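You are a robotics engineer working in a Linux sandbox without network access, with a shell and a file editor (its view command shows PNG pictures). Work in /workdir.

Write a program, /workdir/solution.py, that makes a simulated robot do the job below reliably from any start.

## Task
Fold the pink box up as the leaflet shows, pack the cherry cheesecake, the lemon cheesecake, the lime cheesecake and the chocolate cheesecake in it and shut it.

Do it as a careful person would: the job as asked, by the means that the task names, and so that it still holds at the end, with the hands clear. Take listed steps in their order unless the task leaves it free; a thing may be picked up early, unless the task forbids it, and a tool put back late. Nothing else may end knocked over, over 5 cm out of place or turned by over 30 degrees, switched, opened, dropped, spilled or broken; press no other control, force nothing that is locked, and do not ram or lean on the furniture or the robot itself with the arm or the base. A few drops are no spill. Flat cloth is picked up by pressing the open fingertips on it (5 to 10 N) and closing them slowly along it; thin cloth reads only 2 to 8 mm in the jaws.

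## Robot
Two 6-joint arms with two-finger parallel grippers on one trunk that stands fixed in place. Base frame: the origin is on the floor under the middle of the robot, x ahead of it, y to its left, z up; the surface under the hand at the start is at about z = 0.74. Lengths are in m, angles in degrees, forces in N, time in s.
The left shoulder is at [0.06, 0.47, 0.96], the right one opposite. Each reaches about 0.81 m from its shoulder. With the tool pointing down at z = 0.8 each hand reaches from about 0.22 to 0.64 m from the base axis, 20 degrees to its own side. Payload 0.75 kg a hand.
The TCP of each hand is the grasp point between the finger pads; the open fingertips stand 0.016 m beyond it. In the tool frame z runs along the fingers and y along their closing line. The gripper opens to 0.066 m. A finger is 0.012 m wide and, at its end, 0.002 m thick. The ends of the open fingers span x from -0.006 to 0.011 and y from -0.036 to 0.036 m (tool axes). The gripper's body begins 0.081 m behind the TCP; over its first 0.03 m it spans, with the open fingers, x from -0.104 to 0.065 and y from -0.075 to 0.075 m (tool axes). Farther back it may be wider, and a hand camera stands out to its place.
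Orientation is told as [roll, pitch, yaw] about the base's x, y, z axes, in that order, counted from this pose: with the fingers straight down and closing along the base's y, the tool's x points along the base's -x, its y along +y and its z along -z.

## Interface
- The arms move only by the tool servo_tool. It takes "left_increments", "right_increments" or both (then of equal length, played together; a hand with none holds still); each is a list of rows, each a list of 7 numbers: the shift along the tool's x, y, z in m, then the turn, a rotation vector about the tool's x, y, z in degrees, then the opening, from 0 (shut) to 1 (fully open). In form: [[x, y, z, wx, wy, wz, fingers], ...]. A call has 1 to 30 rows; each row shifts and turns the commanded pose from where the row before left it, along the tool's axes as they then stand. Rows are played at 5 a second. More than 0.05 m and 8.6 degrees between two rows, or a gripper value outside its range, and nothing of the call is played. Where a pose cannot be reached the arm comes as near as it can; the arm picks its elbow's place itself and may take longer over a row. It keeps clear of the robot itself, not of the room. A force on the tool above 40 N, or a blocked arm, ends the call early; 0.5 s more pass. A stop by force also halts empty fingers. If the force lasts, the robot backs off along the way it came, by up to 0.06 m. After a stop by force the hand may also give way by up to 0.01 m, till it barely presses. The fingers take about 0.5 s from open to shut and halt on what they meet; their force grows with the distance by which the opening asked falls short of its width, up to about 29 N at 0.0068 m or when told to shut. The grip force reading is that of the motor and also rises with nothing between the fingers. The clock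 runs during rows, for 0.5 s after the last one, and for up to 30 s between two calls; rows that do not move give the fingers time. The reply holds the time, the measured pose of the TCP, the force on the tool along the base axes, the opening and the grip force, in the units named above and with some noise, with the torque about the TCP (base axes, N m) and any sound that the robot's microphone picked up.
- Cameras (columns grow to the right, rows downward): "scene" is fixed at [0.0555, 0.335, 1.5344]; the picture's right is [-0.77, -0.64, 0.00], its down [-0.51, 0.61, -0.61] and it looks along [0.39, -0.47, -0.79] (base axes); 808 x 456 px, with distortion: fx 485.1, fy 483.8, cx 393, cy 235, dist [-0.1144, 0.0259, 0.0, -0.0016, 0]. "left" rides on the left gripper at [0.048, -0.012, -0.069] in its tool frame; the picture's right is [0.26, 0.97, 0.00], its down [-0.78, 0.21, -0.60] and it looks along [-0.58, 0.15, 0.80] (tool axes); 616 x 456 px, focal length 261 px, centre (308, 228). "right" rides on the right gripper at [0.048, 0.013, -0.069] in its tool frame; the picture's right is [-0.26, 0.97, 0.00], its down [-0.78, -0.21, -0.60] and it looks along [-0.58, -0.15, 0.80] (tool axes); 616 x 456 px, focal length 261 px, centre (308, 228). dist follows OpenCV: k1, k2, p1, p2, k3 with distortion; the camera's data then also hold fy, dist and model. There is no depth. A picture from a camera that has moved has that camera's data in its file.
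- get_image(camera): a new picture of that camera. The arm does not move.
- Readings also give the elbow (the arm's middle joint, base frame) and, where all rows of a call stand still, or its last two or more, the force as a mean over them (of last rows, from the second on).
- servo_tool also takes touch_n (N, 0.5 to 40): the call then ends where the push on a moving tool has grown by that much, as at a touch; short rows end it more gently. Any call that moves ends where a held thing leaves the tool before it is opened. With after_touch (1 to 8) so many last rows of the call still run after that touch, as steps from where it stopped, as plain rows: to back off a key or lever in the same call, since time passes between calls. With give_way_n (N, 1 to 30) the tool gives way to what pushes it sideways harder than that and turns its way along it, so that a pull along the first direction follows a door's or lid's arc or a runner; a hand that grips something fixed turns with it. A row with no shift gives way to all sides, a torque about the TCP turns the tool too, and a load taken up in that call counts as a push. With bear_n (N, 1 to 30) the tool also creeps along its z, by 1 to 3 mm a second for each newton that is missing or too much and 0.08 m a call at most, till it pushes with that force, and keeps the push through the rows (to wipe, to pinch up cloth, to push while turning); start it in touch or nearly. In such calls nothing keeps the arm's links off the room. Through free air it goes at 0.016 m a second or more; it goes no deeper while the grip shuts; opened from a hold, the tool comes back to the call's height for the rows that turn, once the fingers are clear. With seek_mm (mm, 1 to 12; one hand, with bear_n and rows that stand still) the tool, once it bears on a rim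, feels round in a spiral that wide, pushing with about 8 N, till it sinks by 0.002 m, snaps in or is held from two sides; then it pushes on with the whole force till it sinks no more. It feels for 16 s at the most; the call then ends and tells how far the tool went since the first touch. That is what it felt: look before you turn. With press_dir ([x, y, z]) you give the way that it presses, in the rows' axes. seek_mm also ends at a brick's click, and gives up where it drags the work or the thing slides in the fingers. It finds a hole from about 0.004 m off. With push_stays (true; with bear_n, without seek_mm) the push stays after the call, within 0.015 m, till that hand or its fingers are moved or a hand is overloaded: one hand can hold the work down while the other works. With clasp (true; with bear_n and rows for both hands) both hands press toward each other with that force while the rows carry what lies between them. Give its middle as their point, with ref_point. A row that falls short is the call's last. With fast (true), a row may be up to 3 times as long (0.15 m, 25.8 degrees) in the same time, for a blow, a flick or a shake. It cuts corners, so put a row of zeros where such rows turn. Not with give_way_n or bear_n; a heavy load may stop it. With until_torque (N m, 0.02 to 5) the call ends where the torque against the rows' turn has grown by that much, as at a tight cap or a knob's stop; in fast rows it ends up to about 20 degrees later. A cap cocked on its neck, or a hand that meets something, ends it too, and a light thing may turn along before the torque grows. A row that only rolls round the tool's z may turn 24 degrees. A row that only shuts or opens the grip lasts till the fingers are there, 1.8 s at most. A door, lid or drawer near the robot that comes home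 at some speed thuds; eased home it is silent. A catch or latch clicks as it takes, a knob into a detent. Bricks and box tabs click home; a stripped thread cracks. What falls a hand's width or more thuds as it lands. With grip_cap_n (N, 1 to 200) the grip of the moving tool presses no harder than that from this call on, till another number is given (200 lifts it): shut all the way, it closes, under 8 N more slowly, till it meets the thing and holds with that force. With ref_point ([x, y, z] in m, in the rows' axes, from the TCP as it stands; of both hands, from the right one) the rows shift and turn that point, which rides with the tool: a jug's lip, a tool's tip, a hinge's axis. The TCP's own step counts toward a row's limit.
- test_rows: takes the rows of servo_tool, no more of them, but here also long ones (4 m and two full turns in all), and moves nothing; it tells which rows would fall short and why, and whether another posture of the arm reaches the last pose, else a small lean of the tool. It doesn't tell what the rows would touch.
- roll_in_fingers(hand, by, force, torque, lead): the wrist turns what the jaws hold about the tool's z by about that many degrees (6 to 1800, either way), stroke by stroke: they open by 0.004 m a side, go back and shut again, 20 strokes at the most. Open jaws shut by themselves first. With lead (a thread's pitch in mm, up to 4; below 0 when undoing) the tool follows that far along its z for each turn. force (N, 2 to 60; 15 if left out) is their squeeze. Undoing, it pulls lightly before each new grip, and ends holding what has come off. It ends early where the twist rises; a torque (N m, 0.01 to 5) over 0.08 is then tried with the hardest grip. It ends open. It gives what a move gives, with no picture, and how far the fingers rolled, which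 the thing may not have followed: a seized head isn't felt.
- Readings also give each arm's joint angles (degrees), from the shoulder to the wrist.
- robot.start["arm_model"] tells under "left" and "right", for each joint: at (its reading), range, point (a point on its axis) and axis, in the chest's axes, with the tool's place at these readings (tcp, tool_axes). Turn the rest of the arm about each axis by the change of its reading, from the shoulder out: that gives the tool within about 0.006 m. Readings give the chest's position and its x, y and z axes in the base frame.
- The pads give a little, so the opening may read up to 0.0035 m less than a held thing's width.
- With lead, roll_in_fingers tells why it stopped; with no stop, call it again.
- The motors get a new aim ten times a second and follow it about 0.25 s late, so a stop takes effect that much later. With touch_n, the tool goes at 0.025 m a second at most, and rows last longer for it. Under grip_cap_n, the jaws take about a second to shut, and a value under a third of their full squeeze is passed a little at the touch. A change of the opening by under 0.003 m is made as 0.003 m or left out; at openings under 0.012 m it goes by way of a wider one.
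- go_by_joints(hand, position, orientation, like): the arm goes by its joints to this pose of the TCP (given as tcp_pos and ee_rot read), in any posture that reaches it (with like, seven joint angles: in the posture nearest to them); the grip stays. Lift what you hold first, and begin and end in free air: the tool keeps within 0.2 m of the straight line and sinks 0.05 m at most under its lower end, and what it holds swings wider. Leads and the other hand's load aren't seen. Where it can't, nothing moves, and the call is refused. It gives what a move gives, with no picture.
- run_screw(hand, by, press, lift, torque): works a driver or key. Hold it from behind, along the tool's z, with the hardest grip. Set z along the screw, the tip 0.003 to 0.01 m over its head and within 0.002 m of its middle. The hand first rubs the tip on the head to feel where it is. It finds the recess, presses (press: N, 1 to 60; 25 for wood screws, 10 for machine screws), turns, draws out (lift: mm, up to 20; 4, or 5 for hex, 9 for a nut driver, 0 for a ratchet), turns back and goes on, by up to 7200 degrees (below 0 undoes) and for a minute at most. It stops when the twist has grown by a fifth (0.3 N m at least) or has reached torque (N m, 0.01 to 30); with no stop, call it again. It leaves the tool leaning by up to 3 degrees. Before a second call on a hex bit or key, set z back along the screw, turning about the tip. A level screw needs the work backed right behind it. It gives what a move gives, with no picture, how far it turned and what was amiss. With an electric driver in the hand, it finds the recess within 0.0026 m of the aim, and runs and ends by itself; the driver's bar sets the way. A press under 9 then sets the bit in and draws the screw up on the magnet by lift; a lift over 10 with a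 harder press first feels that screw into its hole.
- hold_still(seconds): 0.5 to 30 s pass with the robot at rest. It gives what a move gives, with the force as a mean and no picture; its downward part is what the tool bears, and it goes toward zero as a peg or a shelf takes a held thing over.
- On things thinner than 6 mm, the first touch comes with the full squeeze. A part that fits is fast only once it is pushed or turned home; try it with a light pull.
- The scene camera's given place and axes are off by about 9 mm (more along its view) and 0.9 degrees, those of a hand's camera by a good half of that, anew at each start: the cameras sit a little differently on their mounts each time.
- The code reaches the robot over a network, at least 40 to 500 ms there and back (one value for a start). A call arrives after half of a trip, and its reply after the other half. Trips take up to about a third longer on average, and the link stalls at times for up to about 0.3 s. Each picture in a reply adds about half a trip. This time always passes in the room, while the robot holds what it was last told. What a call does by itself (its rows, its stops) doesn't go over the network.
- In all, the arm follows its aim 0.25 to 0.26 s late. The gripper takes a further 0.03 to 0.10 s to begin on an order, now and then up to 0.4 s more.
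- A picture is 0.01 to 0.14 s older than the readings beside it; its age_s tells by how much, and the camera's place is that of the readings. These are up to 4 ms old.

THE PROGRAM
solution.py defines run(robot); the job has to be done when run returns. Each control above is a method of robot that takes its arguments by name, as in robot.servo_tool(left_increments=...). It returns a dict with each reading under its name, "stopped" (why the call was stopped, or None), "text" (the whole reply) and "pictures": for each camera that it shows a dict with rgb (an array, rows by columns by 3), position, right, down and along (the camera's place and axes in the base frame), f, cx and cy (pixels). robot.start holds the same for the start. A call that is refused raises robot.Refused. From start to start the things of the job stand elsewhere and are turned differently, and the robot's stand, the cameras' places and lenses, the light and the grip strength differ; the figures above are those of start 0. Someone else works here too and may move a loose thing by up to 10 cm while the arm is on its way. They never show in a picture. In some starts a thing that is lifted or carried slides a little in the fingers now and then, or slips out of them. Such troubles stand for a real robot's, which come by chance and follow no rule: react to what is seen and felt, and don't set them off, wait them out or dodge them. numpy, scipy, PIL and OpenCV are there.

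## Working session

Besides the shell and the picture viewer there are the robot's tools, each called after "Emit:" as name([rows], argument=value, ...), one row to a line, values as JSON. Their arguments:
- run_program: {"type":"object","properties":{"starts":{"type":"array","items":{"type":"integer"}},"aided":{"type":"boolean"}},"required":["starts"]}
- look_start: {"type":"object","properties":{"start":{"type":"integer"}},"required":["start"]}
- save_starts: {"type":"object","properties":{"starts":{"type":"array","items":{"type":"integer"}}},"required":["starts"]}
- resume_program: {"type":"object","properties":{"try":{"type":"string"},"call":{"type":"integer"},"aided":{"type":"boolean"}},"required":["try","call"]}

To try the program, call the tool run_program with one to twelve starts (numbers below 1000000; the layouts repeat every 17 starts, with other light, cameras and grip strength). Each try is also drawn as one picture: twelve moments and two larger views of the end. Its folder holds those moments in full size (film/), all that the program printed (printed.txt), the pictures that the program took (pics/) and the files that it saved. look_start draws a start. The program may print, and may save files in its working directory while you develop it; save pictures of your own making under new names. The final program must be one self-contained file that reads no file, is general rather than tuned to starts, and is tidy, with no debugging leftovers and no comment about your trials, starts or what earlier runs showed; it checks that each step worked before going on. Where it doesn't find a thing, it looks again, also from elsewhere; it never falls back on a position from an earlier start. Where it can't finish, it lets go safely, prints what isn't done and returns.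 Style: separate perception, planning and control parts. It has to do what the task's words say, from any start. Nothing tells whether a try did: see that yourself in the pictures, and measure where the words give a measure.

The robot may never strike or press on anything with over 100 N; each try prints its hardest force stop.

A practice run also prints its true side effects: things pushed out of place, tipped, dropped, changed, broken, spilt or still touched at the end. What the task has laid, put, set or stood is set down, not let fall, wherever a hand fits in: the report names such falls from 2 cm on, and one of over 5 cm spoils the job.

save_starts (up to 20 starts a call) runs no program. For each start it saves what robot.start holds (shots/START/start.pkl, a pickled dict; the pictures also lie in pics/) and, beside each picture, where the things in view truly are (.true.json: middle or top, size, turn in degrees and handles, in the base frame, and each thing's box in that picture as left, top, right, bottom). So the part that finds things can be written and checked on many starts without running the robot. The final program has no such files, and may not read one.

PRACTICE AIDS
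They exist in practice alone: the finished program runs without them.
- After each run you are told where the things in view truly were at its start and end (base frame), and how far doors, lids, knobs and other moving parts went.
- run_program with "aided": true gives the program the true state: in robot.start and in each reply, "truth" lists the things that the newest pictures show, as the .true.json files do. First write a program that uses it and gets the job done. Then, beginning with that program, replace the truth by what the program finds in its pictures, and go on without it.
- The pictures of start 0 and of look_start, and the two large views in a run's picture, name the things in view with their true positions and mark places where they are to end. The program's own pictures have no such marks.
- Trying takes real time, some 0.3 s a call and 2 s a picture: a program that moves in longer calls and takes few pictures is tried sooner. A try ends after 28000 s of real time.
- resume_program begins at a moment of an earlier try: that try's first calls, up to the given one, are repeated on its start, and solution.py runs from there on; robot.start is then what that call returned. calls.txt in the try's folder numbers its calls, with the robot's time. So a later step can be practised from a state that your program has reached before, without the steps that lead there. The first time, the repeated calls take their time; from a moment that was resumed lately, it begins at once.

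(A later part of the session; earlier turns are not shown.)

```bash
cd /workdir; sed -n 520,743p src/parts/p5_job.py
```

```text
        if world.angle('back') > 25:
            return
        self.bring_box('back', 'wings')
        self.inspect('right', ABOVE_LID)
        wall = self.grip_front(Rig.FULL_GRIP).jaws(0)
        box = world.box
        self.doubts.update(back=(0, 70), lid=(-10, 40))
        rig.travel('right', beyond_flap(345, 30), box)
        rig.move(box, turn=4, left=[wall.on(tipped(part * TIPPING)) for part in np.arange(1, 5) / 4])
        rig.move(box, step=12, right=beyond_flap(288, 22))
        rig.move(box, left=[wall.on(tipped(angle)) for angle in np.linspace(TIPPING, 0, 8)[1:]],
                 right=[under_flap(40 - angle, 0).on(tipped(angle))
                        for angle in np.linspace(TIPPING, 0, 8)[1:]])
        world.expect(8, back=36, lid=10)
        world.nudge(4, 1.5)
        rig.move(box, rest=3, right=[under_flap(angle, 8) for angle in range(41, 91, 7)])
        rig.move(box, rest=18, right=[under_flap(91, angle) for angle in (15, 22, 30)])
        rig.move(box, right=[under_flap(91, 20), under_flap(91, 10),
                             *[under_flap(angle, 5) for angle in range(85, 29, -8)],
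                             behind(280, 125), beyond_flap(360, 90)])
        rig.move(box, step=15, left=[wall.jaws(30, rows=3), wall.jaws(30).raised(60)])
        self.inspect('right', ABOVE_LID)
        if world.angle('back') < 25:
            raise Setback('the back wall did not come up')

    def fold_wings(self):
        def unfolded():
            return [name for name in (*WINGS, 'flap') if self.world.angle(name) < TWISTS[name].least]

        for name in unfolded():
            self.bring_box('wings')
            self.pin('left', BASE_PINS['left'], 15)
            self.doubts.update(back=(0, 60), lid=(-10, 40))
            self.twist(name)
            if name == 'flap':
                self.world.expect(6, back=min(self.world.angle('back'), 19))
            self.world.loosen(4, 'back', 'lid', name)
            self.inspect('right', ABOVE_LID)
        if unfolded():
            raise Setback('a wing or the flap has sprung back')
        self.release()

    # ---- Packing and shutting --------------------------------------------------------------------

    def see_cake(self, flavour, near, reach):
        """The middle of a cake's top, seen by the left hand within reach of a point; or None.

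        Where the loose cakes around it stand is noted too.
        """
        picture = self.look('left')
        self.world.follow([picture])
        camera, guesses = self.world.camera(picture)[0], []
        for sighting in find_cakes(picture, camera, near[2], near[:2] - 0.1, near[:2] + 0.1)[::-1]:
            name = flavour_of(sighting.tint)
            if name == flavour:
                guesses.insert(0, sighting.top)
            elif name in self.world.cakes and norm(sighting.top - near) > 0.04 \
                    and not self.world.is_packed(sighting.top):
                self.world.cakes[name] = sighting.top
        for guess in guesses + [near]:
            top, share = fit_rim(picture, camera, guess)
            if share > 0.4 and norm(top[:2] - near[:2]) < reach:
                return top
        return None

    def pack(self, flavour):
        rig, world = self.rig, self.world
        waiting = [name for name in FLAVOURS if name not in world.packed]
        if not self.locked and not world.packed:
            self.roll_front()
        self.bring_box('pack')
        self.check_front()
        if not self.seated:
            self.press_front(10)
        if self.tried[flavour] or not world.packed:
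            self.search_cakes(waiting)
        self.tried[flavour] += 1

        # Far cakes have to be held with leaning fingers, which suits the back row.
        shoulder = rig.arms['left'].kinematics.shoulder
        waiting.sort(key=lambda name: -norm(world.cakes[name] - shoulder))
        spot = self.spots[waiting.index(flavour)]
        tilts = self.planner.spot_tilts(spot)
        tilt = self.take_cake(flavour, tilts)
        self.place_cake(on_spot(spot, np.clip(tilt, *tilts), 0))
        top = self.see_cake(flavour, apply(world.box, spot_top(spot)),
                            0.008 if self.tried[flavour] < 2 else 0.015)
        if top is None:
            raise Setback('the cake is not on its spot')
        world.packed[flavour] = apply(inverse(world.box), top)
        self.spots.remove(spot)

    def take_cake(self, flavour, tilts):
        """Lift a cake with a light grip; returns the fingers' tilt."""
        def key_now():
            return on_cake(world.cakes[flavour], *grasp)

        def look_again(reach):
            top = self.see_cake(flavour, world.cakes[flavour], reach)
            if top is None:
                raise Setback('the cake is not where it was seen')
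            world.cakes[flavour] = top

        rig, world = self.rig, self.world
        grasp = None
        for _ in range(3):
            last, grasp = grasp, self.planner.cake_grasp(flavour, tilts)
            if last and np.allclose(grasp, last, atol=7):
                break
            rig.travel('left', key_now().raised(60))
            look_again(0.03)
        rig.approach('left', key_now().raised(28), tolerance=1.5)
        look_again(0.01)
        key, top = key_now(), world.cakes[flavour]
        rig.move(step=8, free=True, left=key)
        rig.grasp('left', 'the cake', (34, 50), grip=4, rest=8)
        del world.cakes[flavour]
        self.taken_from, world.held = key.jaws(0), inverse(key.pose) @ pose(position=top)
        rig.move(step=12, left=self.taken_from.raised(45))
        return grasp[0]

    def place_cake(self, key):
        """Carry the cake to a key in the box, allowing for how it is seen to sit in the fingers."""
        rig, world = self.rig, self.world
        rig.travel('left', key.raised(65), world.box, lowest=73)
        picture = self.glance('left')
        if rig.gap('left') < 30:
            raise Setback('the cake slipped from the fingers')
        cake = world.tool('left') @ world.held
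        top, share = fit_rim(picture, world.camera(picture)[0], cake[:3, 3], cake[:3, 2])
        slid = (top - cake[:3, 3]) @ world.tool('left')[:3, :3] * [1, 0, 1] * (share > 0.3)
        key = key.shifted(*-np.clip(key.pose[:3, :3] @ slid / MM, -6, (6, 6, 0)))
        rig.approach('left', key.raised(35), world.box, tolerance=2)
        self.set_down(key.on(world.box))
        world.nudge(2, 1)

    def set_down(self, key):
        rig = self.rig
        rig.move(step=7, rest=2, left=key.raised(-1))
        self.world.held = None
        rig.move(left=key.raised(-1).jaws(CAKE_FREE, rows=3))
        rig.move(step=12, left=key.jaws(CAKE_FREE).raised(75))

    def put_back(self):
        """Set a cake that is still in the fingers down where it was taken."""
        if self.rig.gap('left') > 30:
            self.rig.travel('left', self.taken_from.raised(40), lowest=73)
            self.set_down(self.taken_from)
        self.world.held = None

    def swing_lid(self):
        """Take the lid up from behind and lean it over until the flap hangs above the front wall."""
        rig, world = self.rig, self.world
        if world.angle('back', 'lid') < 60:
            self.inspect('right', ABOVE_LID)
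            box, back, lid = world.box, world.angle('back'), world.angle('lid')
            _, y, z = card_point('lid', 0, 276.2, 0, back=back, lid=lid)
            under = max(12, z - 50)
            rig.travel('right', behind(y + 30, z + 50, OPEN), box)
            rig.move(box, free=True, right=[behind(y + 25, under, OPEN), behind(y - 15, under, OPEN)])
        else:
            # A lid that has sprung back is bent evenly at its two creases.
            box, lid = world.box, min(world.angle('back', 'lid') / 2, 67)
            back = min(world.angle('back', 'lid') - lid, 90)
            rig.travel('right', behind_lid(back, lid, -35), box)
        self.doubts.update(back=(0, 95), lid=(0, 95))
        rig.move(box, step=15, right=[behind_lid(angle, lid, (angle - 90) / 5)
                                      for angle in np.linspace(back, 90, 9)])
        rig.move(box, step=10, right=[behind_lid(90, angle, force=angle / 22)
                                      for angle in np.linspace(min(lid + 8, 67), 67, 8)])
        world.expect(2, back=89)
        world.expect(4, lid=67)
        world.nudge(4, 1)

    def tuck(self):
        """Bend the flap in behind the front wall and press the lid down; the right hand backs the box."""
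        rig, world = self.rig, self.world
        flap = world.angle('flap')
        self.doubts.update(back=(0, 95), lid=(0, 95), flap=(0, 110))
        rig.travel('left', on_flap(23, flap, 30, back=90), world.box)
        box = self.aim('left')
        rig.approach('left', on_flap(23, flap, 8, back=90), box)
        rig.move(box, step=5, left=on_flap(23, flap + 5))
        rig.approach('right', [behind_lid(90, 67, -25), behind(100, 90, OPEN),
                               behind(94, 38, OPEN, at=(5, 0, 0))], box)
        backing = [behind(84, 38, OPEN, force=(0, -force, 0), at=(5, 0, 0)) for force in (1, 2.5)]
        rig.move(box, step=5, right=backing[0])
        rig.move(box, step=5, rest=3, right=backing[1],
                 left=[on_flap(23, angle, force=(angle - 55) / 20) for angle in (70, 80, 90, 100, 106)])
        rig.move(box, rest=3, left=[on_flap(slope, np.interp(slope, (12, 17), (100, 106)), force=2.5)
                                    for slope in (20, 17, 14, 12)])
        rig.move(box, turn=5, rest=3, left=[on_lid(11, 30, 30, 2), on_lid(10, 10, 32, 2), on_lid(9, 3, 32, 2)])
        rig.move(box, step=4, rest=12, left=[on_lid(5, 3, 32, 3), on_lid(1, 3, 32, 5), on_lid(0, 3, 32, 12)])
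        rig.move(box, step=6, left=[on_lid(0, 3, 32, off=5), on_lid(0, 3, 32, off=50)],
                 right=behind(110, 70, OPEN))
        world.expect(2, back=87, lid=92, flap=88)
        world.nudge(4, 1)

    def is_shut(self):
        angle = self.world.angle
        return angle('back') > 80 and angle('back', 'lid') > 174 and angle('flap') > 70

    def shut(self):
        self.go_to_view('right', ABOVE_LID)
        self.check_front()
        if not self.is_shut():
            if self.world.angle('back', 'lid') < 130:
                self.bring_box('pack')
                self.go_to_view('left', BEFORE_FRONT)
            self.swing_lid()
            self.inspect('left', BEFORE_FRONT)
            self.tuck()
            self.inspect('left', BEFORE_FRONT)
        if not self.is_shut():
            raise Setback('the lid is not down')
        self.press_front(25)
        self.doubts.update(back=(40, 95), lid=(40, 95))
        self.inspect('left', BEFORE_FRONT)
        if not self.is_shut():
            raise Setback('the lid has come up again')


def run(robot):
    Job(robot).run()
```

```bash
cd /workdir; sed -n 1,420p src/parts/p3_planning.py
```

```text
# ==================================================================================================
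# Planning: the hands' waypoints in the box frame, where to put the box, and routes through the air
# ==================================================================================================

@dataclass
class Key:
    """A waypoint of a hand.

    width is the opening asked for (None keeps it). The tool pushes with force at the point at,
    given in tool axes from between the fingertips. The way to the key takes at least so many rows.
    """
    pose: np.ndarray
    width: float = None
    force: tuple = (0, 0, 0)
    at: tuple = (0, 0, 0)
    rows: int = 0

    @property
    def tip(self):
        return apply(self.pose, TIP)

    @property
    def wrench(self):
        lever = self.pose[:3, :3] @ (TIP + np.multiply(self.at, MM))
        return np.r_[self.force, np.cross(lever, self.force)]

    def on(self, frame):
        return replace(self, pose=frame @ self.pose, force=frame[:3, :3] @ self.force)

    def shifted(self, *shift):
        return replace(self, pose=pose(position=np.multiply(shift, MM)) @ self.pose)

    def raised(self, height):
        return self.shifted(0, 0, height)

    def backed(self, distance):
        return replace(self, pose=self.pose @ pose(position=(0, 0, -distance * MM)))

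    def jaws(self, width, rows=0):
        return replace(self, width=width, rows=rows)

    def pressing(self, newtons):
        return replace(self, force=-newtons * UP)


def tool_key(point, along, across, width=None, force=(0, 0, 0), at=(0, 0, 0)):
    """The key with fingers along one way, jaws across another, and the tool's point at on a point."""
    z = unit(along)
    x = unit(np.cross(across, z))
    axes = np.c_[x, np.cross(z, x), z]
    position = np.multiply(point, MM) - axes @ (TIP + np.multiply(at, MM))
    return Key(pose(axes, position), width, force, at)


def leaning(point, tilt, heading=90, **more):
    """The key with level jaws and fingers that point down and, by tilt, towards a heading."""
    way = np.array([cosd(heading), sind(heading), 0])
    return tool_key(point, way * sind(tilt) - UP * cosd(tilt), np.cross(UP, way), **more)


LOWER, MIDDLE, UPPER = -1, 0, 1


def straddling(y, z, tilt, width, finger=MIDDLE, push=(0, 0), squeeze=0, x=0):
    """The key with jaws in the box's lengthwise plane, and one fingertip or their middle at y, z."""
    return tool_key((x, y, z), (0, sind(tilt), -cosd(tilt)), (0, -cosd(tilt), -sind(tilt)),
                    width - squeeze, (0, *push), (0, -finger * width / 2, 0))


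def card_point(name, x, y, z, **degrees):
    """Where a point of the flat blank is once it is folded."""
    return apply(BLANK.frame(name, **degrees), np.array([x, y, z]) * MM) / MM


# Viewpoints in the box frame, and in the base frame.
ABOVE_BASE = leaning((0, 60, 170), 0, -90, width=OPEN)
ABOVE_FRONT = leaning((0, -68, 170), 0, -90, width=OPEN)
ABOVE_LID = leaning((0, 300, 260), -31, width=OPEN)
BEFORE_FRONT = leaning((0, -135, 180), 22, width=OPEN)
ABOVE_TRAY = leaning((0, 0, 150), 30, width=OPEN)
TABLE_VIEWS = {
    'left': [leaning(point, tilt, heading, width=OPEN) for point, tilt, heading in (
        ((310, 100, 1005), -10, -20), ((400, 220, 1005), 0, -110), ((400, 180, 1000), -10, -70),
        ((450, 140, 990), 10, -70))],
    'right': [leaning(point, tilt, heading, width=OPEN) for point, tilt, heading in (
        ((400, -340, 1005), -10, 90), ((300, -220, 1005), -10, 20), ((400, -200, 1005), 0, 70))]}
LEFT_PARK = leaning((360, 190, 930), 20, -60, width=OPEN)


class Crease:
    """The pinch that raises a panel from a parent that lies flat.

    One finger stands on the parent, inset from the hinge. The other takes the panel's free edge.
    The jaws close while the hand rolls inward about the standing finger.
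    """

    FLAT = 5                                 # up to this angle a panel is taken from the table
    LIFTING_PRESS, BENDING_PRESS = 21, 14    # newtons on the standing finger
    MOST_ROLL, BENDING_ROLL = 44, 32

    def __init__(self, hinges, hinge, outward, length, sign, inset, first, lip=0):
        self.hinges, self.length, self.sign, self.lip = hinges, length, sign, lip
        self.hinge, self.outward = np.r_[hinge, 0.0], np.r_[outward, 0.0]
        self.inset, self.first = inset, first

    def rest(self, fold, held=1):
        return rest_angle(fold - 10 * (len(self.hinges) - 1), held)

    def corners(self, inset, fold, roll):
        """The panel's corners from the standing finger: along the jaws, and up the fingers."""
        along = np.array([cosd(fold), sind(fold)])
        half = np.array([along[1], -along[0]]) * CARD / 2
        root = [inset + BLADE + self.lip * cosd(fold / 2), self.lip * sind(fold / 2) - CARD / 2]
        points = np.array([half, self.length * along + half, self.length * along - half]) + root
        return points @ [cosd(roll), sind(roll)] - BLADE, points @ [-sind(roll), cosd(roll)]

    def width(self, inset, fold, roll):
        """The opening at which the closing finger touches the panel."""
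        across, up = self.corners(inset, fold, roll)
        width = (across - np.maximum(up, 0) * np.tan(np.radians(5)))[1:].max()
        return max(width, np.interp(0, up[:2], across[:2])) if up[1] > 0 else width

    def start(self, fold):
        """The inset and the roll with which the open jaws go over the panel."""
        roll = -2.8 if fold < self.FLAT else np.clip(0.45 * (fold - 40), -1, 5)
        return min(self.inset, (OPEN - 4 - self.width(0, fold, roll)) / cosd(roll)), roll

    def key(self, inset, roll, width, press=0, brace=0):
        across = self.outward * cosd(roll) + UP * sind(roll)
        return tool_key(self.hinge - self.outward * (inset + BLADE) + UP * CARD,
                        self.outward * sind(roll) - UP * cosd(roll), self.sign * across, width,
                        -press * UP - brace * self.outward, (0, -self.sign * (width / 2 + BLADE), 0))

    def touching(self, inset, stage, press=0, brace=0):
        return self.key(inset, stage[1], self.width(inset, *stage), press, brace)

    def lifting(self, inset, fold, roll):
        """Stages (fold, roll) in which the edge stays at one spot of the closing finger."""
        rolls = np.arange(-2, self.MOST_ROLL + 4.1, 0.5)
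        spot = self.corners(inset, fold, roll)[1][1]
        stages = [(fold, roll)]
        while stages[-1][1] < self.MOST_ROLL \
                and stages[-1][0] + 5 <= (self.first if fold < self.FLAT else 90):
            angle = stages[-1][0] + 5
            heights = [-self.corners(inset, angle, r)[1][1] for r in rolls]
            stages.append((angle, float(np.interp(-spot, heights, rolls))))
        return stages

    def bending(self, inset, fold, roll, target):
        """Stages (fold, roll) in which the closing finger slides over the panel and bends it.

        The panel goes to the target, or as near to it as the standing finger lets it.
        """
        stages, last = [], -np.inf
        for angle in np.arange(min(target, np.interp(inset, (20, 44), (125, 166))), 20, -1):
            rolled = np.interp(angle, (fold, self.BENDING_ROLL + 90), (roll, self.BENDING_ROLL))
            if last + 3.3 < self.width(inset, angle, rolled) < OPEN - 3:
                stages.insert(0, (angle, rolled))
                last = self.width(inset, angle, rolled)
        return stages

    def extremes(self):
        inset, roll = self.start(0)
        return [self.key(inset, roll, OPEN), self.key(self.inset, self.BENDING_ROLL, 20)] + [
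            self.key(inset, roll, 20) for roll in np.linspace(0.5, 1, 4) * self.MOST_ROLL]

    def astride(self, fold):
        """The key that takes the standing panel by its faces."""
        along = self.outward * cosd(fold) + UP * sind(fold)
        return tool_key(self.hinge + 22 * along + UP * CARD / 2, -along,
                        self.sign * (self.outward * sind(fold) - UP * cosd(fold)), 40)


CREASES = {'side_l': Crease(['side_l'], (-81.5, 0), (-1, 0), 49.2, -1, 44, 26),
           'side_r': Crease(['side_r'], (81.5, 0), (1, 0), 49.2, 1, 44, 26),
           'inner': Crease(['inner', 'top'], (0, -128.3), (0, -1), 47.7, 1, 16, 41, lip=6.5)}


class Twist:
    """A hold on a panel's two faces, by which the hand turns it about its hinge.

    The panel is turned to target and held there. Other hinges go along to the angles in bends.
    """

    def __init__(self, name, point, way, sign, target, held, least, steady=None, bends=None):
        self.name, self.target, self.held, self.least = name, target, held, least
        self.steady, self.bends = steady or {}, bends or {}
        self.hold = tool_key((*point, CARD / 2), (*way, 0), (0, 0, sign))

    def key(self, folds, **degrees):
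        return self.hold.on(BLANK.frame(self.name, folds, **degrees))

    def sweep(self, folds, angle):
        """Keys from the panel at an angle to the panel at its target."""
        now = {name: np.degrees(folds[BLANK.index[name]]) for name in self.bends}
        keys = []
        for part in np.linspace(0, 1, int(abs(self.target - angle) / 7) + 2):
            bent = {name: now[name] + part * (end - now[name]) for name, end in self.bends.items()}
            bent[self.name] = angle + part * (self.target - angle)
            keys.append(self.key(folds, **bent, **self.steady))
        return keys

    def extremes(self, folds):
        keys = self.sweep(folds, 0)
        return [self.key(folds).backed(45), self.key(folds)] + keys[6::6] + keys[-1:]


def make_twists():
    twists = [Twist('flap', (0, 297), (-sind(10), -cosd(10)), 1, 110, 0, 42,
                    bends={'back': 8, 'lid': 3})]
    for s, end in ((1, '_r'), (-1, '_l')):
        twists.append(Twist('wing' + end, (s * 109, 246), (-s * sind(30), -cosd(30)), s, 162, 10, 87))
        for ear, way, lean in (('front_ear', -1, 20), ('back_ear', 1, 10)):
            twists.append(Twist(ear + end, (s * 107, way * 121), (-s * cosd(lean), way * sind(lean)),
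                                way, 158, 4, 65, steady={'side' + end: 88}))
    return {twist.name: twist for twist in twists}


TWISTS = make_twists()
EARS = ('front_ear_l', 'back_ear_l', 'back_ear_r', 'front_ear_r')
WINGS = ('wing_r', 'wing_l')

# Ways in which fingertips press the card on the table, the preferred first.
BASE_PINS = {'right': [leaning((15, 10, CARD), -18, width=50, at=(-5, 0, 0))],
             'left': [leaning((0, -15, CARD), tilt, width=60, at=(5, 0, 0)) for tilt in (20, 26)]}
FRONT_PINS = {end: [leaning((x, -168, CARD), tilt, 90 + turn, width=0, at=(5, 0, 0))
                    for tilt, turn in ((32, 0), (26, 0), (38, 0), (44, 15))]
              for end, x in (('_l', 55), ('_r', -55))}


def front_scoop():
    """The lower finger goes under the inner wall's edge and wedges the front wall up."""
    key = functools.partial(straddling, tilt=32, width=56, finger=LOWER)
    return ([key(-195, 50), key(-190, 6)],
            [key(-165, 5, push=(1, 0)), key(-130, 7, push=(2, 0)), key(-104, 26, push=(3, 1)),
             key(-85, 40, push=(3, 0))],
            [key(-100, 36), key(-125, 42), key(-165, 80), key(-210, 75)])


ASIDE = 30                                   # the left hand's x on the front wall; it leaves room


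def front_roll(least_tilt):
    """The lower finger stands the front wall up, the upper one rolls the inner wall over the ears."""
    def key(y, z, tilt, width, push=(0, 0), squeeze=0):
        return straddling(y, z, max(tilt, least_tilt), width, UPPER, push, squeeze, ASIDE)

    return ([key(-160, 70, 45, 50), key(-145, 72, 45, 50)],
            [key(-108, 87, 45, 50, (1, 0)), key(-72, 90, 45, 50, (2, -1)),
             key(-50, 78, 45, 56, (2, -2)), key(-47, 65, 45, 56, (1, -3))],
            [key(-52, 78, 45, 56), key(-75, 90, 45, 56), key(-100, 90, 45, 56)],
            [key(-80, 84, 45, 54, (1, -1)), key(-62, 73, 45, 54, (1, -2)),
             key(-58, 60, 45, 54, (0, -3))],
            [key(-58, 49, 40, 46, (0, -5)), key(-59, 40, 36, 40, (0, -6)),
             key(-58, 35, 32, 32, (0, -6), 2), key(-58, 30, 30, 26, (0, -6), 3)])


def on_wall(z, width, tilt=6, x=0):
    """The left jaws astride the finished front wall."""
    return straddling(-75.75, z, tilt, width, x=x)


def wall_lever(tilt):
    """The left jaws reach low over the half-closed wall, and roll outward as they close on it."""
    return ([straddling(-68, 24, 8, 28, x=ASIDE).jaws(28, rows=3),
             straddling(-66.5, 12, tilt, 30, x=ASIDE)],
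            [straddling(-80 + width / 2, 12 + rise, tilt + roll, width, squeeze=2, x=ASIDE)
             for width, roll, rise in ((24, 0, 0), (20, 2, 0), (16, 5, 1), (12, 9, 2), (8, 12, 3))])


def on_ridge(y, z, force=0):
    """The right fingers' flank on the front wall's top, beside the left hand."""
    return leaning((-42, y, z), 68, -80, width=0, at=(7.5, 0, -7)).pressing(force)


def tipped(angle):
    """The box tipped up about its front edge, in the box frame."""
    return hinged(np.array([0, -80.5, 0]) * MM, (np.radians(angle), 0, 0))


def behind(y, z, width=0, **more):
    """The right hand reaching in from behind the box."""
    return leaning((0, y, z), -45, width=width, **more)


TIPPING = 27                                             # by which the box is tipped to get under it


def beyond_flap(y, z):
    """The right hand at the flap's end of the tipped box."""
    return behind(y, z).on(tipped(TIPPING - 9))


def under_flap(back, lid):
    return behind(*card_point('lid', 0, 292, 0, back=back, lid=lid)[1:])


def behind_lid(back, lid, depth=0, force=0):
    """The right fingertips on the lid's outside, the nearer to its hinge the more it is bent."""
    along, tilt = np.interp(lid, (10, 67), (128, 62)), np.interp(back + lid, (130, 165), (45, 20))
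    outward = np.array([0, sind(back + lid), -cosd(back + lid)])
    flank = -5 * np.clip(4 * outward @ [0, -cosd(tilt), sind(tilt)], -1, 1)
    return leaning(card_point('lid', 0, 128.3 + along, depth, back=back, lid=lid), -tilt,
                   width=OPEN, force=-force * outward, at=(flank, 0, 0))


def on_flap(slope, flap, off=0, force=0, back=86):
    """The left jaws over the corner of lid and flap, the lower fingertip on the flap."""
    degrees = dict(back=back, lid=180 - slope - back, flap=flap)
    point = card_point('flap', 0, 298.2, -off, **degrees)
    return straddling(*point[1:], 45, 28, LOWER, force * BLANK.frame('flap', **degrees)[1:3, 2])


def on_lid(slope, tilt, width, force=0, off=0):
    """The left jaws over the lid's front edge, the upper fingertip on the lid."""
    point = card_point('lid', 0, 256.3, -off, back=86, lid=94 - slope)
    return straddling(*point[1:], tilt, width, UPPER, (0, -force))


def on_front_edge(tilt):
    """Both left fingertips on the front wall's top, where the lid meets it."""
    return leaning((0, -73, 52), tilt, width=OPEN)


SPOTS = ((-28, 33), (28, 33), (-28, -23), (28, -23))     # the cakes' places, the back row first
GRIP_DEPTH = 11.5                                        # of the pads' middle under a cake's top
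CAKE_FREE = 52                                           # the opening that lets a cake go


def on_cake(top, tilt, heading, width=None):
    """The left jaws about a cake whose top has its middle at a point, in metres."""
    return leaning(top / MM - GRIP_DEPTH * UP, tilt, heading, width=width, at=(0, 0, -5))


def spot_top(spot):
    return np.r_[spot, CARD + CAKE_HEIGHT - 2.5] * MM


def on_spot(spot, tilt, width=None):
    """The left jaws about a cake on a spot; in the back row the hand keeps off the side wall."""
    return on_cake(spot_top(spot), tilt, 90 - 15 * np.sign(spot[0]) * (spot[1] > 0), width)


def most_tilt(spot):
    """How far the fingers can lean at a spot without meeting the front wall."""
    return 31 if spot[1] > 0 else 20


Stage = namedtuple('Stage', 'wish folds needs')


def make_stages():
    """For each stage: the best place for the box, its folds, and what the hands have to reach.

    A need is a hand with a list of options, each a list of keys.
    """
    flat = BLANK.folds()
    sides = BLANK.folds(side_l=82, side_r=82)
    ears = BLANK.folds(sides, **dict.fromkeys(EARS, 88))
    raised = BLANK.folds(ears, front=33, inner=20)
    tray = BLANK.folds(ears, front=90, top=80, inner=100)
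    back = BLANK.folds(tray, back=35, lid=10)
    scoop, pin = front_scoop(), ('right', [BASE_PINS['right']])

    def pinches(name):
        return 'right', [CREASES[name].extremes()]

    def twists(names, folds):
        return [('right', [TWISTS[name].extremes(folds)]) for name in names]

    def any_of(keys):
        return 'left', [[key] for key in keys]

    rolls = ('left', [[part[-1] for part in front_roll(tilt)] for tilt in (30, 34)])
    front_needs = [('left', [scoop[0] + scoop[1]]), pinches('inner'), pin]
    ear_needs = [any_of(keys) for keys in FRONT_PINS.values()] + twists(EARS, sides)
    spots = [any_of(on_spot(spot, tilt, CAKE_FREE) for tilt in (10, most_tilt(spot))) for spot in SPOTS]
    return {
        'side_l': Stage((405, -190, 180), flat, [pinches('side_l')]),
        'side_r': Stage((395, -190, 180), flat, [pinches('side_r')]),
        'ears': Stage((365, -180, 183), sides, ear_needs),
        'front': Stage((365, -180, 183), ears, front_needs),
        'roll': Stage((365, -180, 183), raised, [rolls, pin]),
        'lock': Stage((360, -118, 183), tray, [
            ('left', [wall_lever(3)[0]]), ('right', [[on_ridge(-76, 55)]])]),
        'back': Stage((355, -118, 185), tray, [
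            ('left', [[on_wall(22, 25), on_wall(85, 36), on_wall(22, 25).on(tipped(TIPPING))]]),
            ('right', [[beyond_flap(345, 30), under_flap(35, 5), under_flap(91, 30)]])]),
        'wings': Stage((355, -118, 185), back,
                       [any_of(BASE_PINS['left'])] + twists(WINGS + ('flap',), back)),
        'pack': Stage((325, -95, 183), back, spots + [
            ('left', [[on_flap(23, 55, 30), on_flap(12, 100), on_lid(0, 3, 32)]]),
            ('left', [[on_front_edge(3).raised(38), on_front_edge(3)]]),
            ('right', [[behind(290, 35, OPEN), behind_lid(90, 10), behind_lid(90, 67),
                        behind(84, 38, OPEN)]])])}


STAGES = make_stages()


class Planner:
    """Answers what the arms can reach and what is in their way."""

    LONGEST = 0.59                           # from the shoulder to the wrist
    LEAST_SLACK = -0.012                     # what the margins can give up in need
    STAND = (-0.3, -0.6, 0), (0.18, 0.6, 0.833)
    SIDEWAYS = 0.62                          # beyond the stand's ends there may be a wall

    def __init__(self, world):
        self.world, self.arms = world, world.arms

    def joints(self, hand, tool, near):
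        """The readings at which the tool truly has a pose."""
        joints, error = self.arms[hand].kinematics.solve(tool, near + self.world.offsets(hand, near))
        if error > 2e-3:
            raise Unreachable(f'the {hand} hand cannot reach {tool[:3, 3].round(2)}')
        return joints - self.world.offsets(hand, joints)
```

```bash
cd /workdir; cat src/devlog.py; cat solution.py; cat l.sh
```

```text
"""development wrapper: logs beside the final program, which itself ignores the truth"""
import os
os.environ['OMP_NUM_THREADS']='1'
import sys,pickle,glob,time,traceback,copy
import final as F
from final import *
cv2.setNumThreads(1)
try:
    import threadpoolctl;threadpoolctl.threadpool_limits(1)
except Exception:pass
SHORT={'right side':'side_r','left side':'side_l','right back ear':'back_ear_r','left back ear':'back_ear_l','right front ear':'front_ear_r','left front ear':'front_ear_l','back wall':'back','front wall':'front','inner wall':'inner','wall top':'top','lid':'lid','lid flap':'flap','right lid wing':'wing_r','left lid wing':'wing_l'}
AB=dict(side_r='sR',side_l='sL',back_ear_r='bR',back_ear_l='bL',front_ear_r='fR',front_ear_l='fL',wing_r='wR',wing_l='wL',front='F',top='T',inner='I',back='B',lid='L',flap='P')
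G=dict(t=0,calls=0,truth=[],known={},f=None)
def log(*a):
    if G['f']:print('%4.0f c%d'%(G['t'],G['calls']),*a,file=G['f'],flush=True)
def brief(o):return ' '.join(f'{AB[n]}{o[n]:.0f}' for n in AB if n in o and abs(o[n])>2.5)
def true_folds(tr):return {SHORT[t['name'][9:]]:t['now'] for t in tr if t['name'][9:] in SHORT}
def where(depth=2):
    st=[f for f in traceback.extract_stack() if f.filename.endswith('final.py')]
    st=[f for f in st if f.name not in('run','persist','move','follow','adopt','call','check','look')]
    return '.'.join(f.name for f in st[-3:])
def ints(v):return '['+' '.join('%.0f'%x for x in v)+']'
def compare(w):
    tr=G['truth'];tf=true_folds(tr);e={n:w.angle(n) for n in AB};b=[t for t in tr if t['name']=='pink box']
    s='E'+ints(w.place*[1e3,1e3,57.3])+' '+brief(e)
    if b:s+=' | T'+ints([b[0]['centre'][0]*1e3,b[0]['centre'][1]*1e3,b[0]['yaw']%360])+(' tilt%d'%b[0]['tilt'] if b[0]['tilt'] else '')
    bad={n:v for n,v in tf.items() if abs(v-e[n])>3.5}
    return s+(' OFF '+' '.join(f'{AB[n]}{v:.0f}' for n,v in bad.items()) if bad else '')
def overlay(w,p,state=None,z=1):
    state=w.state if state is None else state
    o=np.clip(p.colour[...,::-1]*1.15,0,255).astype(np.uint8);o=cv2.resize(o,None,fx=z,fy=z)
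    L=outline(p,inverse(on_table(state[w.PLACE]))@w.camera(p,state)[0],BLANK.frames(state[w.FOLDS:]))
    for uv,ou in zip(L.pixel,L.outer):cv2.circle(o,tuple(((uv+.5)*z-.5).round().astype(int).tolist()),1,(0,255,0) if ou else (255,255,0),-1)
    return o
def wrap(cls,name):
    def deco(fn):
        old=getattr(cls,name);setattr(cls,name,lambda s,*a,**k:fn(old,s,*a,**k))
    return deco
def install():
    @wrap(Rig,'call')
    def _(old,s,control,**k):
        try:r=old(s,control,**k)
        except Setback as e:log('REFUSED',e);raise
        G['calls']+=1;G['t']=r.get('t',G['t']);G['last']=r;G['lastm']=r if control!='get_image' else G.get('lastm')
        if r.get('truth') and control=='get_image':G['truth']=r['truth']
        extra=[l for l in r['text'].split('\n') if l and not l.startswith(('left_','right_','chest','t:','left joints','right joints','truth','stops so far','taken'))]
        extra=[l for l in extra if l!='taken']
        if extra:log('  !',where(),' / '.join(extra)[:260])
        return r
    @wrap(Rig,'look')
    def _(old,s,camera):
        p=old(s,camera);p.call=G['calls'];d=dict(G['last']['pictures'][camera]);d['rgb']=cv2.imencode('.png',np.asarray(d['rgb'],np.uint8))[1];p.data=d;return p
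    @wrap(Rig,'move')
    def _(old,s,*a,**k):
        try:old(s,*a,**k)
        finally:
            B=s.world.box;r=G.get('lastm') or {}
            for h in HANDS:
                if h in k and r.get(h+'_force'):log('    m',where(),h[0],'tip',ints(apply(inverse(B),apply(s.world.tool(h),TIP))*1e3),'err',ints(s.error(h)@B[:3,:3]*1e3),'F',ints(np.array(r.get(h+'_mean force',r[h+'_force']))@B[:3,:3]),'w%.1f sq%.0f'%(s.gap(h),r[h+'_grip_force']))
            if G.get('probe') and re.search(G['probe'],where()) and not sys.exc_info()[0] and not k.get('free'):
                s.call('get_image',camera='scene');log('      probe',brief(true_folds(G['truth'])))
    @wrap(World,'adopt')
    def _(old,s,fit):
        G['fit']=fit;return old(s,fit)
    def looked(old,s,pics,*a,**k):
        ps=pics if isinstance(pics,list) else [pics];before=copy.deepcopy(s);t0=time.process_time()
        ok=old(s,pics,*a,**k);f=G['fit'];n=ps[0].call
        pickle.dump((before,[(p.camera,p.call,p.joints,p.data) for p in ps],a,k,G['truth']),open(f'w{n:04d}.pkl','wb'))
        o=overlay(s,ps[0],f.state);cv2.putText(o,f'{n} {where()[-30:]} {"" if ok else "BAD"}',(5,20),0,.6,(255,255,255),2);cv2.imwrite(f'v{n:04d}.jpg',o)
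        log('  see',where(),ps[0].camera[0],'ok' if ok else 'BAD',f'{f.matched}/{f.edges} s{f.stray:.3f} c{f.cover:.0f} {time.process_time()-t0:.1f}s',compare(s));return ok
    for n in('follow','align','find_blank'):wrap(World,n)(looked)
    @wrap(World,'fit_mount')
    def _(old,s,p):
        ok=old(s,p);log('  mount',p.camera,ok,ints(s.state[s.MOUNT[p.camera]]*1e3));return ok
    @wrap(Planner,'station')
    def _(old,s,names,places,*a):
        t0=time.process_time();r=old(s,names,places,*a)
        if len(places)>1:log('  station',names,None if r[0] is None else ints(r[0]*[1e3,1e3,57.3]),'%.0f'%(r[1]*1e3),'%.1fs'%(time.process_time()-t0))
        return r
    def cakes():return ' '.join(t['name'][:3]+ints(np.array(t['centre'])*1e3)+('tilt%d'%t['tilt'] if t['tilt']>3 else '') for t in G['truth'] if t['name'].endswith('cheesecake'))
    @wrap(Job,'see_cake')
    def _(old,s,fl,*a):
        r=old(s,fl,*a);log('  cake',fl,None if r is None else ints(r*1e3),'| T',cakes());return r
    def rim(pic,cam,guess,up=None,old=F.fit_rim):
        if up is None:return old(pic,cam,guess)
        r=old(pic,cam,guess,up);log('  inhand',ints((r[0]-guess)*1e3),'share %.2f'%r[1],ints(r[0]*1e3),'| T',cakes());return r
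    F.fit_rim=rim
    @wrap(Job,'search_cakes')
    def _(old,s,*a):
        try:old(s,*a)
        finally:log('  cakes',' '.join(k[:3]+ints(v*1e3) for k,v in s.world.cakes.items()),'board',None if s.world.board is None else ints(s.world.board*[1e3,1e3,57.3]),'| T',cakes())
    def save(s,tag):
        r=s.rig.robot;s.rig.robot=None
        try:pickle.dump((s,G['step'],G['calls'],G['t']),open(f'job_c{G["calls"]:04d}_t{G["t"]:.1f}_{tag}.pkl','wb'))
        finally:s.rig.robot=r
    @wrap(Job,'persist')
    def _(old,s,title,action):
        G['step']=G['titles'].index(title);log('STEP',title,time.strftime('%X'),'cpu %.0f'%time.process_time());save(s,'step')
        if G.get('until') and title.startswith(G['until']):raise SystemExit
        def act():
            try:action()
            except Setback as e:log('SETBACK',title,':',e,'@',' '.join(f'{f.name}:{f.lineno}' for f in traceback.extract_tb(e.__traceback__) if f.filename.endswith('final.py'))[-150:]);G['setbacks']=G.get('setbacks',0)+1;raise
        return old(s,title,act)
    @wrap(Job,'recover')
    def _(old,s):
        save(s,'recover')
        if G.get('setbacks',0)>G.get('patience',99):raise SystemExit
        try:old(s)
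        except Setback as e:log('SETBACK in recover:',e,'@',' '.join(f'{f.name}:{f.lineno}' for f in traceback.extract_tb(e.__traceback__) if f.filename.endswith('final.py'))[-150:]);G['setbacks']=G.get('setbacks',0)+1;raise
def upgrade(job):
    job.__dict__.setdefault("confirmed",False);job.__dict__.setdefault("seated",False)
    w=job.world
    if not hasattr(w,'packed'):w.packed={};w.held=None;job.spots=list(SPOTS);job.tried=Counter();job.taken_from=None
def main(robot,until=None,patience=99,prepare=None,probe=None):
    G['probe']=probe
    G['f']=open('out.txt','w');G['until']=until;G['patience']=patience;install();F.print=lambda *a:log('PRINT',*a)
    st=robot.start;first=0;rec=False
    try:
        if st['t']>0:
            log('start t',st['t'],st['left_tcp_pos'],st['right_tcp_pos'])
            near=lambda f:abs(float(f.split('_t')[-1].split('_')[0])-st['t'])
            for f in sorted((f for f in sorted(glob.glob('/workdir/runs/*_'+os.getcwd().split('_')[-1]+'/job_*.pkl'))[::-1] if near(f)<5),key=near):
                job,first,G['calls'],G['t']=pickle.load(open(f,'rb'));rec='recover' in f
                if all(norm(job.rig.arms[h].reading[:3,3]-st[h+'_tcp_pos'])<0.003 for h in HANDS):break
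            else:raise RuntimeError('no pickle')
            [a.__dict__.setdefault(k,False) for a in job.rig.arms.values() for k in('adrift','holding')];log('resumed',f);upgrade(job);job.rig.robot=robot
        else:job=Job(robot)
        steps=job.steps();G['titles']=[t for t,_ in steps];G['step']=first
        Job.steps=(lambda old:lambda s:old(s)[first:])(Job.steps)
        for h,k in list(job.pins.items()):
            if h=='right':job.pins[h]=BASE_PINS['right'][0]
        if prepare:prepare(job)
        if rec:job.recover()
        job.run()
    except SystemExit:log('EXIT')
    except Exception:log('CRASH',traceback.format_exc())
    log('END',time.strftime('%X'),'cpu %.0f'%time.process_time())
import sys;sys.path.insert(0,'/workdir/src')
from bed import *
def fn(job):
    rig,w=job.rig,job.world
    w.state[w.PLACE]=.363,-.117,np.radians(184);box=w.box
    hold(job,'right',on_ridge(-75,53,26));hold(job,'left',on_wall(25,10,8,ASIDE));rig.clicks=0
    truth(job)
    Arm.MOST_PUSH=38
    for force, grip in ((2,3),(26,3),(26,3),(29,3),(32,3),(35,3)):
        if not rig.clicks:
            rig.move(box, step=2, rest=3,grip=grip,left=on_wall(25, 0, 8, ASIDE).jaws(0, rows=3), right=on_ridge(-75, 53, force))
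            truth(job,str((force,grip)))
    rig.move(box, step=12, right=[on_ridge(-75, 56), on_ridge(-70, 75), on_ridge(0, 110)])
    wide = on_wall(17, 28, 8, ASIDE)
    rig.move(box, step=15,grip=200, left=[wide.jaws(28, rows=3), wide.raised(60)])
    truth(job,'end')
def run(robot):bed(robot,'073_start310/job_c0215_t576.6_step.pkl',fn)
#!/bin/bash
# l.sh RUN [start] : summary of all starts of a run, or the log of one
cd /workdir/runs
if [ -z "$2" ]; then for d in $(ls -d $1_* | sort -V); do echo "== $d: $(grep STEP $d/out.txt | tail -1 | cut -c1-60) // $(tail -1 $d/out.txt | cut -c1-40)"; grep -E "SETBACK|CRASH|Error|REFUSED|Not done" $d/out.txt | cut -c1-${W:-190}; done
else grep -E "${3:-.}" $1_start$2/out.txt | awk -v a=${A:-0} -v b=${B:-99999} '{c=substr($2,2)+0; if($2!~/^c[0-9]/||(c>=a&&c<=b))print}' | cut -c1-${W:-190}; fi
```

```bash
cd /workdir; cat tmp/st1.py; python3 tmp/st1.py 2>&1 | cut -c1-220 | tail -70; grep -n "def rest_angle" -A14 src/parts/p1_models.py
```

```text
import glob,re,pickle,sys
sys.path.insert(0,'/workdir/src')
import devlog
from devlog import true_folds
for d in sorted(glob.glob('/workdir/runs/0[67]*_start*')):
    try:L=open(d+'/out.txt').read().split('\n')
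    except: continue
    i=[k for k,l in enumerate(L) if 'STEP roll' in l]
    if not i:continue
    i=i[0]
    def tr(l):
        c=int(l.split()[1][1:])
        try:return true_folds(pickle.load(open(f'{d}/w{c:04d}.pkl','rb'))[4])
        except Exception as e:return {}
    def val(l,k):
        m=re.search(r'E\[.*?\](.*?)(\||OFF|$)',l);m=re.search(r'\b'+k+r'(-?\d+)',m[1]);return int(m[1]) if m else 0
    ear=[k for k,l in enumerate(L) if 'STEP fold the four' in l]
    s0=[l for l in L[:ear[0]] if ' see ' in l][-1] if ear and ear[0]>3 else None
    s=[l for l in L[:i] if ' see ' in l]
    if not s:continue
    t=tr(s[-1])
    j=[k for k,l in enumerate(L) if 'STEP raise the back' in l];j=j[0] if j else len(L)
    R=L[i:j]
    lock=[re.search(r'w([\d.]+)',l.split('F [')[1])[1] for l in R if re.search(r'm roll_front.lock l',l)][:1]
    npress=sum('press_ridge l' in l for l in R);lev=sum('lever_inner_wall l' in l for l in R)//2
    npin=sum('raise_sides.crease_up.inspect' in l for l in L)
    print(d.split('/')[-1].replace('start',''),'pinches',npin,'after',(val(s0,'sR'),val(s0,'sL')) if s0 else '','roll E',val(s[-1],'sR'),val(s[-1],'sL'),val(s[-1],'I'),'T',*['%s%.0f'%(devlog.AB[k],t[k]) for k in('side_r','side_l','top','inner') if k in t],'gap',*lock,'lever',lev,'press',npress,'SB',sum('SETBACK' in l for l in R))
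061_18 pinches 8 after (82, 81) roll E 81 81 25 T sR81 sL80 T7 I19 gap 10.4 lever 0 press 2 SB 0
061_24 pinches 7 after (82, 82) roll E 82 82 27 T sR81 sL80 T3 I27 gap 11.1 lever 0 press 3 SB 0
061_31 pinches 8 after (82, 85) roll E 82 83 24 T sR81 sL81 T3 I23 gap 8.3 lever 0 press 4 SB 0
062_19 pinches 8 after (82, 81) roll E 80 79 34 T sR80 sL78 T4 I33 gap 21.1 lever 1 press 5 SB 0
062_22 pinches 8 after (82, 81) roll E 82 81 32 T sR81 sL80 T2 I32 gap 13.2 lever 0 press 3 SB 0
062_27 pinches 9 after (82, 81) roll E 82 80 21 T sR82 sL78 T18 I6 gap 16.2 lever 1 press 7 SB 0
062_29 pinches 9 after (82, 81) roll E 82 81 31 T sR82 sL80 T3 I30 gap 8.3 lever 0 press 3 SB 0
062_32 pinches 9 after (80, 79) roll E 82 79 27 T sR81 sL78 T2 I26 gap 8.0 lever 0 press 3 SB 0
062_34 pinches 9 after (82, 83) roll E 83 83 23 T sR82 sL82 T18 I7 gap 15.8 lever 1 press 5 SB 0
062_37 pinches 8 after (84, 80) roll E 83 81 30 T sR83 sL80 T3 I30 gap 11.6 lever 0 press 2 SB 0
062_40 pinches 9 after (82, 83) roll E 82 82 27 T sR81 sL80 T3 I25 gap 10.3 lever 0 press 5 SB 0
066_111 pinches 9 after (83, 81) roll E 83 81 31 T sR82 sL80 T6 I27 gap 9.7 lever 0 press 2 SB 0
066_114 pinches 9 after (83, 81) roll E 82 81 31 T sR82 sL80 T3 I29 gap 13.4 lever 0 press 2 SB 0
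066_35 pinches 10 after (82, 82) roll E 82 82 27 T sR82 sL80 T5 I24 gap 10.4 lever 0 press 2 SB 0
066_36 pinches 9 after (82, 84) roll E 82 85 24 T sR81 sL83 T22 I1 gap 14.7 lever 1 press 3 SB 0
066_38 pinches 8 after (82, 80) roll E 82 80 25 T sR82 sL78 T4 I22 gap 12.8 lever 0 press 2 SB 0
066_41 pinches 9 after (83, 81) roll E 81 82 30 T sR80 sL81 T2 I30 gap 10.3 lever 0 press 2 SB 0
066_42 pinches 11 after (82, 82) roll E 82 83 32 T sR81 sL81 T2 I32 gap 11.7 lever 0 press 3 SB 0
066_44 pinches 9 after (83, 83) roll E 82 82 32 T sR81 sL80 T7 I26 gap 10.1 lever 0 press 5 SB 0
071_128 pinches 10 after (83, 84) roll E 82 85 28 T sR82 sL83 T2 I28 gap 9.5 lever 0 press 5 SB 0
071_200 pinches 8 after (83, 82) roll E 83 82 27 T sR82 sL80 T1 I27 gap 12.3 lever 0 press 2 SB 0
071_205 pinches 9 after (81, 82) roll E 81 81 26 T sR81 sL79 T6 I23 gap 9.6 lever 0 press 3 SB 0
071_206 pinches 8 after (82, 80) roll E 82 79 29 T sR82 sL78 T3 I27 gap 10.4 lever 0 press 2 SB 0
071_217 pinches 9 after (83, 79) roll E 83 79 30 T sR82 sL78 T6 I26 gap 8.0 lever 0 press 3 SB 0
071_220 pinches 8 after (83, 80) roll E 83 80 27 T sR82 sL79 T2 I28 gap 12.5 lever 0 press 3 SB 0
071_233 pinches 9 after (82, 82) roll E 82 83 22 T sR81 sL81 T22 I1 gap 17.0 lever 1 press 5 SB 0
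071_243 pinches 9 after (82, 80) roll E 82 80 30 T sR82 sL80 I28 gap 10.5 lever 0 press 5 SB 0
073_310 pinches 8 after (83, 81) roll E 83 81 28 T sR82 sL80 T10 I20 gap 8.4 lever 0 press 3 SB 0
073_312 pinches 9 after (81, 83) roll E 82 82 23 T sR81 sL81 T14 I11 gap 8.3 lever 0 press 3 SB 0
073_318 pinches 9 after (82, 83) roll E 82 83 22 T sR82 sL82 T20 I4 gap 16.0 lever 1 press 1 SB 0
073_319 pinches 9 after (82, 81) roll E 82 82 26 T sR81 sL80 T7 I21 gap lever 0 press 0 SB 2
348:def rest_angle(folded, held=0):
349-    """The angle to which a crease springs back after it was folded so far for so many seconds."""
350-    return max(0, (SET + 0.06 * min(1, held / 30) ** 0.6) * (folded - 12))
```

```bash
cd /workdir; ls runs | tail -40 | tr '\n' ' '; A=228 B=275 W=230 ./l.sh 073 319
```

```text
066_start42 066_start44 067_start117 067_start120 067_start121 067_start122 067_start124 067_start127 067_start128 067_start129 067_start131 067_start133 071_start128 071_start200 071_start205 071_start206 071_start217 071_start220 071_start233 071_start243 072_start306 072_start310 072_start312 072_start313 072_start315 072_start316 072_start317 072_start318 072_start319 072_start322 073_start310 073_start312 073_start318 073_start319 074_start318 075_start310 076_start310 077_start310 078_start310 079_start310  601 c228     m pin.travel.go r tip [14 5 70] err [-1 0 0] F [-4 -3 -2] w65.9 sq0
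 601 c229   see pin.aim.glance r ok 141/148 s0.000 c8469 0.3s E[365 -201 184] sR81 sL81 bR90 bL88 fR88 fL86 I25 | T[363 -200 183] OFF T6 I21
 604 c230     m raise_front.pin.approach r tip [17 6 12] err [2 0 -1] F [-0 -1 1] w49.7 sq0
 605 c231     m raise_front.pin.approach r tip [16 6 12] err [1 1 -1] F [-3 -1 -3] w49.7 sq0
 606 c232     m raise_front.pin.approach r tip [15 5 13] err [0 0 -1] F [-4 -3 -3] w49.7 sq0
 608 c233     m raise_front.pin r tip [16 6 4] err [1 1 -0] F [1 0 19] w49.7 sq1
 611 c234     m raise_front.travel.go l tip [1 -171 64] err [1 0 -1] F [2 -4 2] w56.2 sq0
 611 c235   see raise_front.aim.glance l ok 75/97 s0.000 c4274 0.2s E[364 -200 184] sR81 sL81 bR90 bL88 fR88 fL85 I27 | T[363 -200 183] OFF I21 T6
 614 c236     m raise_front.approach l tip [-0 -166 21] err [-0 -0 1] F [2 -5 2] w56.2 sq0
 619 c237     m raise_front l tip [-3 -64 53] err [-3 -3 -2] F [4 -12 -1] w56.5 sq2
 623 c238     m raise_front l tip [0 -186 88] err [0 0 -1] F [-4 6 -2] w56.2 sq0
 626 c239     m go_to_view.travel.go l tip [2 -136 180] err [2 -1 0] F [4 -7 -1] w65.9 sq0
 626 c240   see raise_front.inspect l ok 206/232 s0.000 c2216 1.4s E[365 -200 184] sR82 sL82 bR89 bL88 fR88 fL87 F39 I26 | T[363 -200 183] OFF I21 T7
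 626 c240 STEP roll the inner wall over the ears 17:05:46 cpu 61
 633 c241     m roll_front.travel.go l tip [29 -195 68] err [-1 1 -2] F [-3 3 -3] w50.0 sq0
 633 c242   see roll_front.aim.glance l BAD 106/175 s0.088 c1470 0.5s E[365 -200 184] sR82 sL82 bR89 bL88 fR88 fL87 F39 I26 | T[363 -200 183] OFF I21 T7
 633 c242 SETBACK roll the inner wall over the ears : the box is not as it was last seen @ roll_front:2394 aim:2043 glance:2036
 633 c242 PRINT roll the inner wall over the ears: the box is not as it was last seen
 636 c243     m recover.let_go l tip [29 -237 114] err [-1 1 1] F [-3 5 -2] w65.9 sq0
 639 c244     m recover.let_go.release r tip [15 7 90] err [0 0 0] F [2 -1 -3] w49.7 sq0
 643 c245     m recover.travel.go l tip [-21 -390 192] err [-0 -1 2] F [-2 2 -2] w65.9 sq0
 650 c246     m go_to_view.travel.go r tip [-0 59 171] err [-0 -1 1] F [0 0 -3] w65.9 sq0
 650 c247   see recover.inspect r ok 203/240 s0.000 c3436 0.3s E[364 -200 183] sR82 sL82 bR89 bL88 fR88 fL86 F38 I26 | T[363 -201 183] OFF I21
 657 c248     m pin.travel.go r tip [15 4 70] err [0 -1 1] F [-1 -1 2] w65.9 sq0
 657 c249   see pin.aim.glance r ok 140/150 s0.000 c8472 0.3s E[365 -201 183] sR82 sL81 bR89 bL88 fR88 fL86 F38 I26 | T[363 -201 183] OFF T7 I21
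 660 c250     m roll_front.pin.approach r tip [15 5 13] err [0 0 -0] F [-2 0 2] w49.7 sq0
 662 c251     m roll_front.pin r tip [16 6 5] err [1 0 -0] F [0 -0 20] w49.7 sq0
 662 c252       probe sR81 sL80 bR90 bL88 fR88 fL86 F38 T7 I21
 666 c253     m roll_front.travel.go l tip [30 -195 71] err [-0 1 1] F [2 -3 2] w50.0 sq0
 666 c254   see roll_front.aim.glance l BAD 92/165 s0.063 c1509 0.5s E[365 -201 183] sR82 sL81 bR89 bL88 fR88 fL86 F38 I26 | T[363 -201 183] OFF I21 T7
 666 c254 SETBACK roll the inner wall over the ears : the box is not as it was last seen @ roll_front:2394 aim:2043 glance:2036
 666 c254 PRINT roll the inner wall over the ears: the box is not as it was last seen
 666 c254 EXIT
 666 c254 END 17:06:47 cpu 65
```

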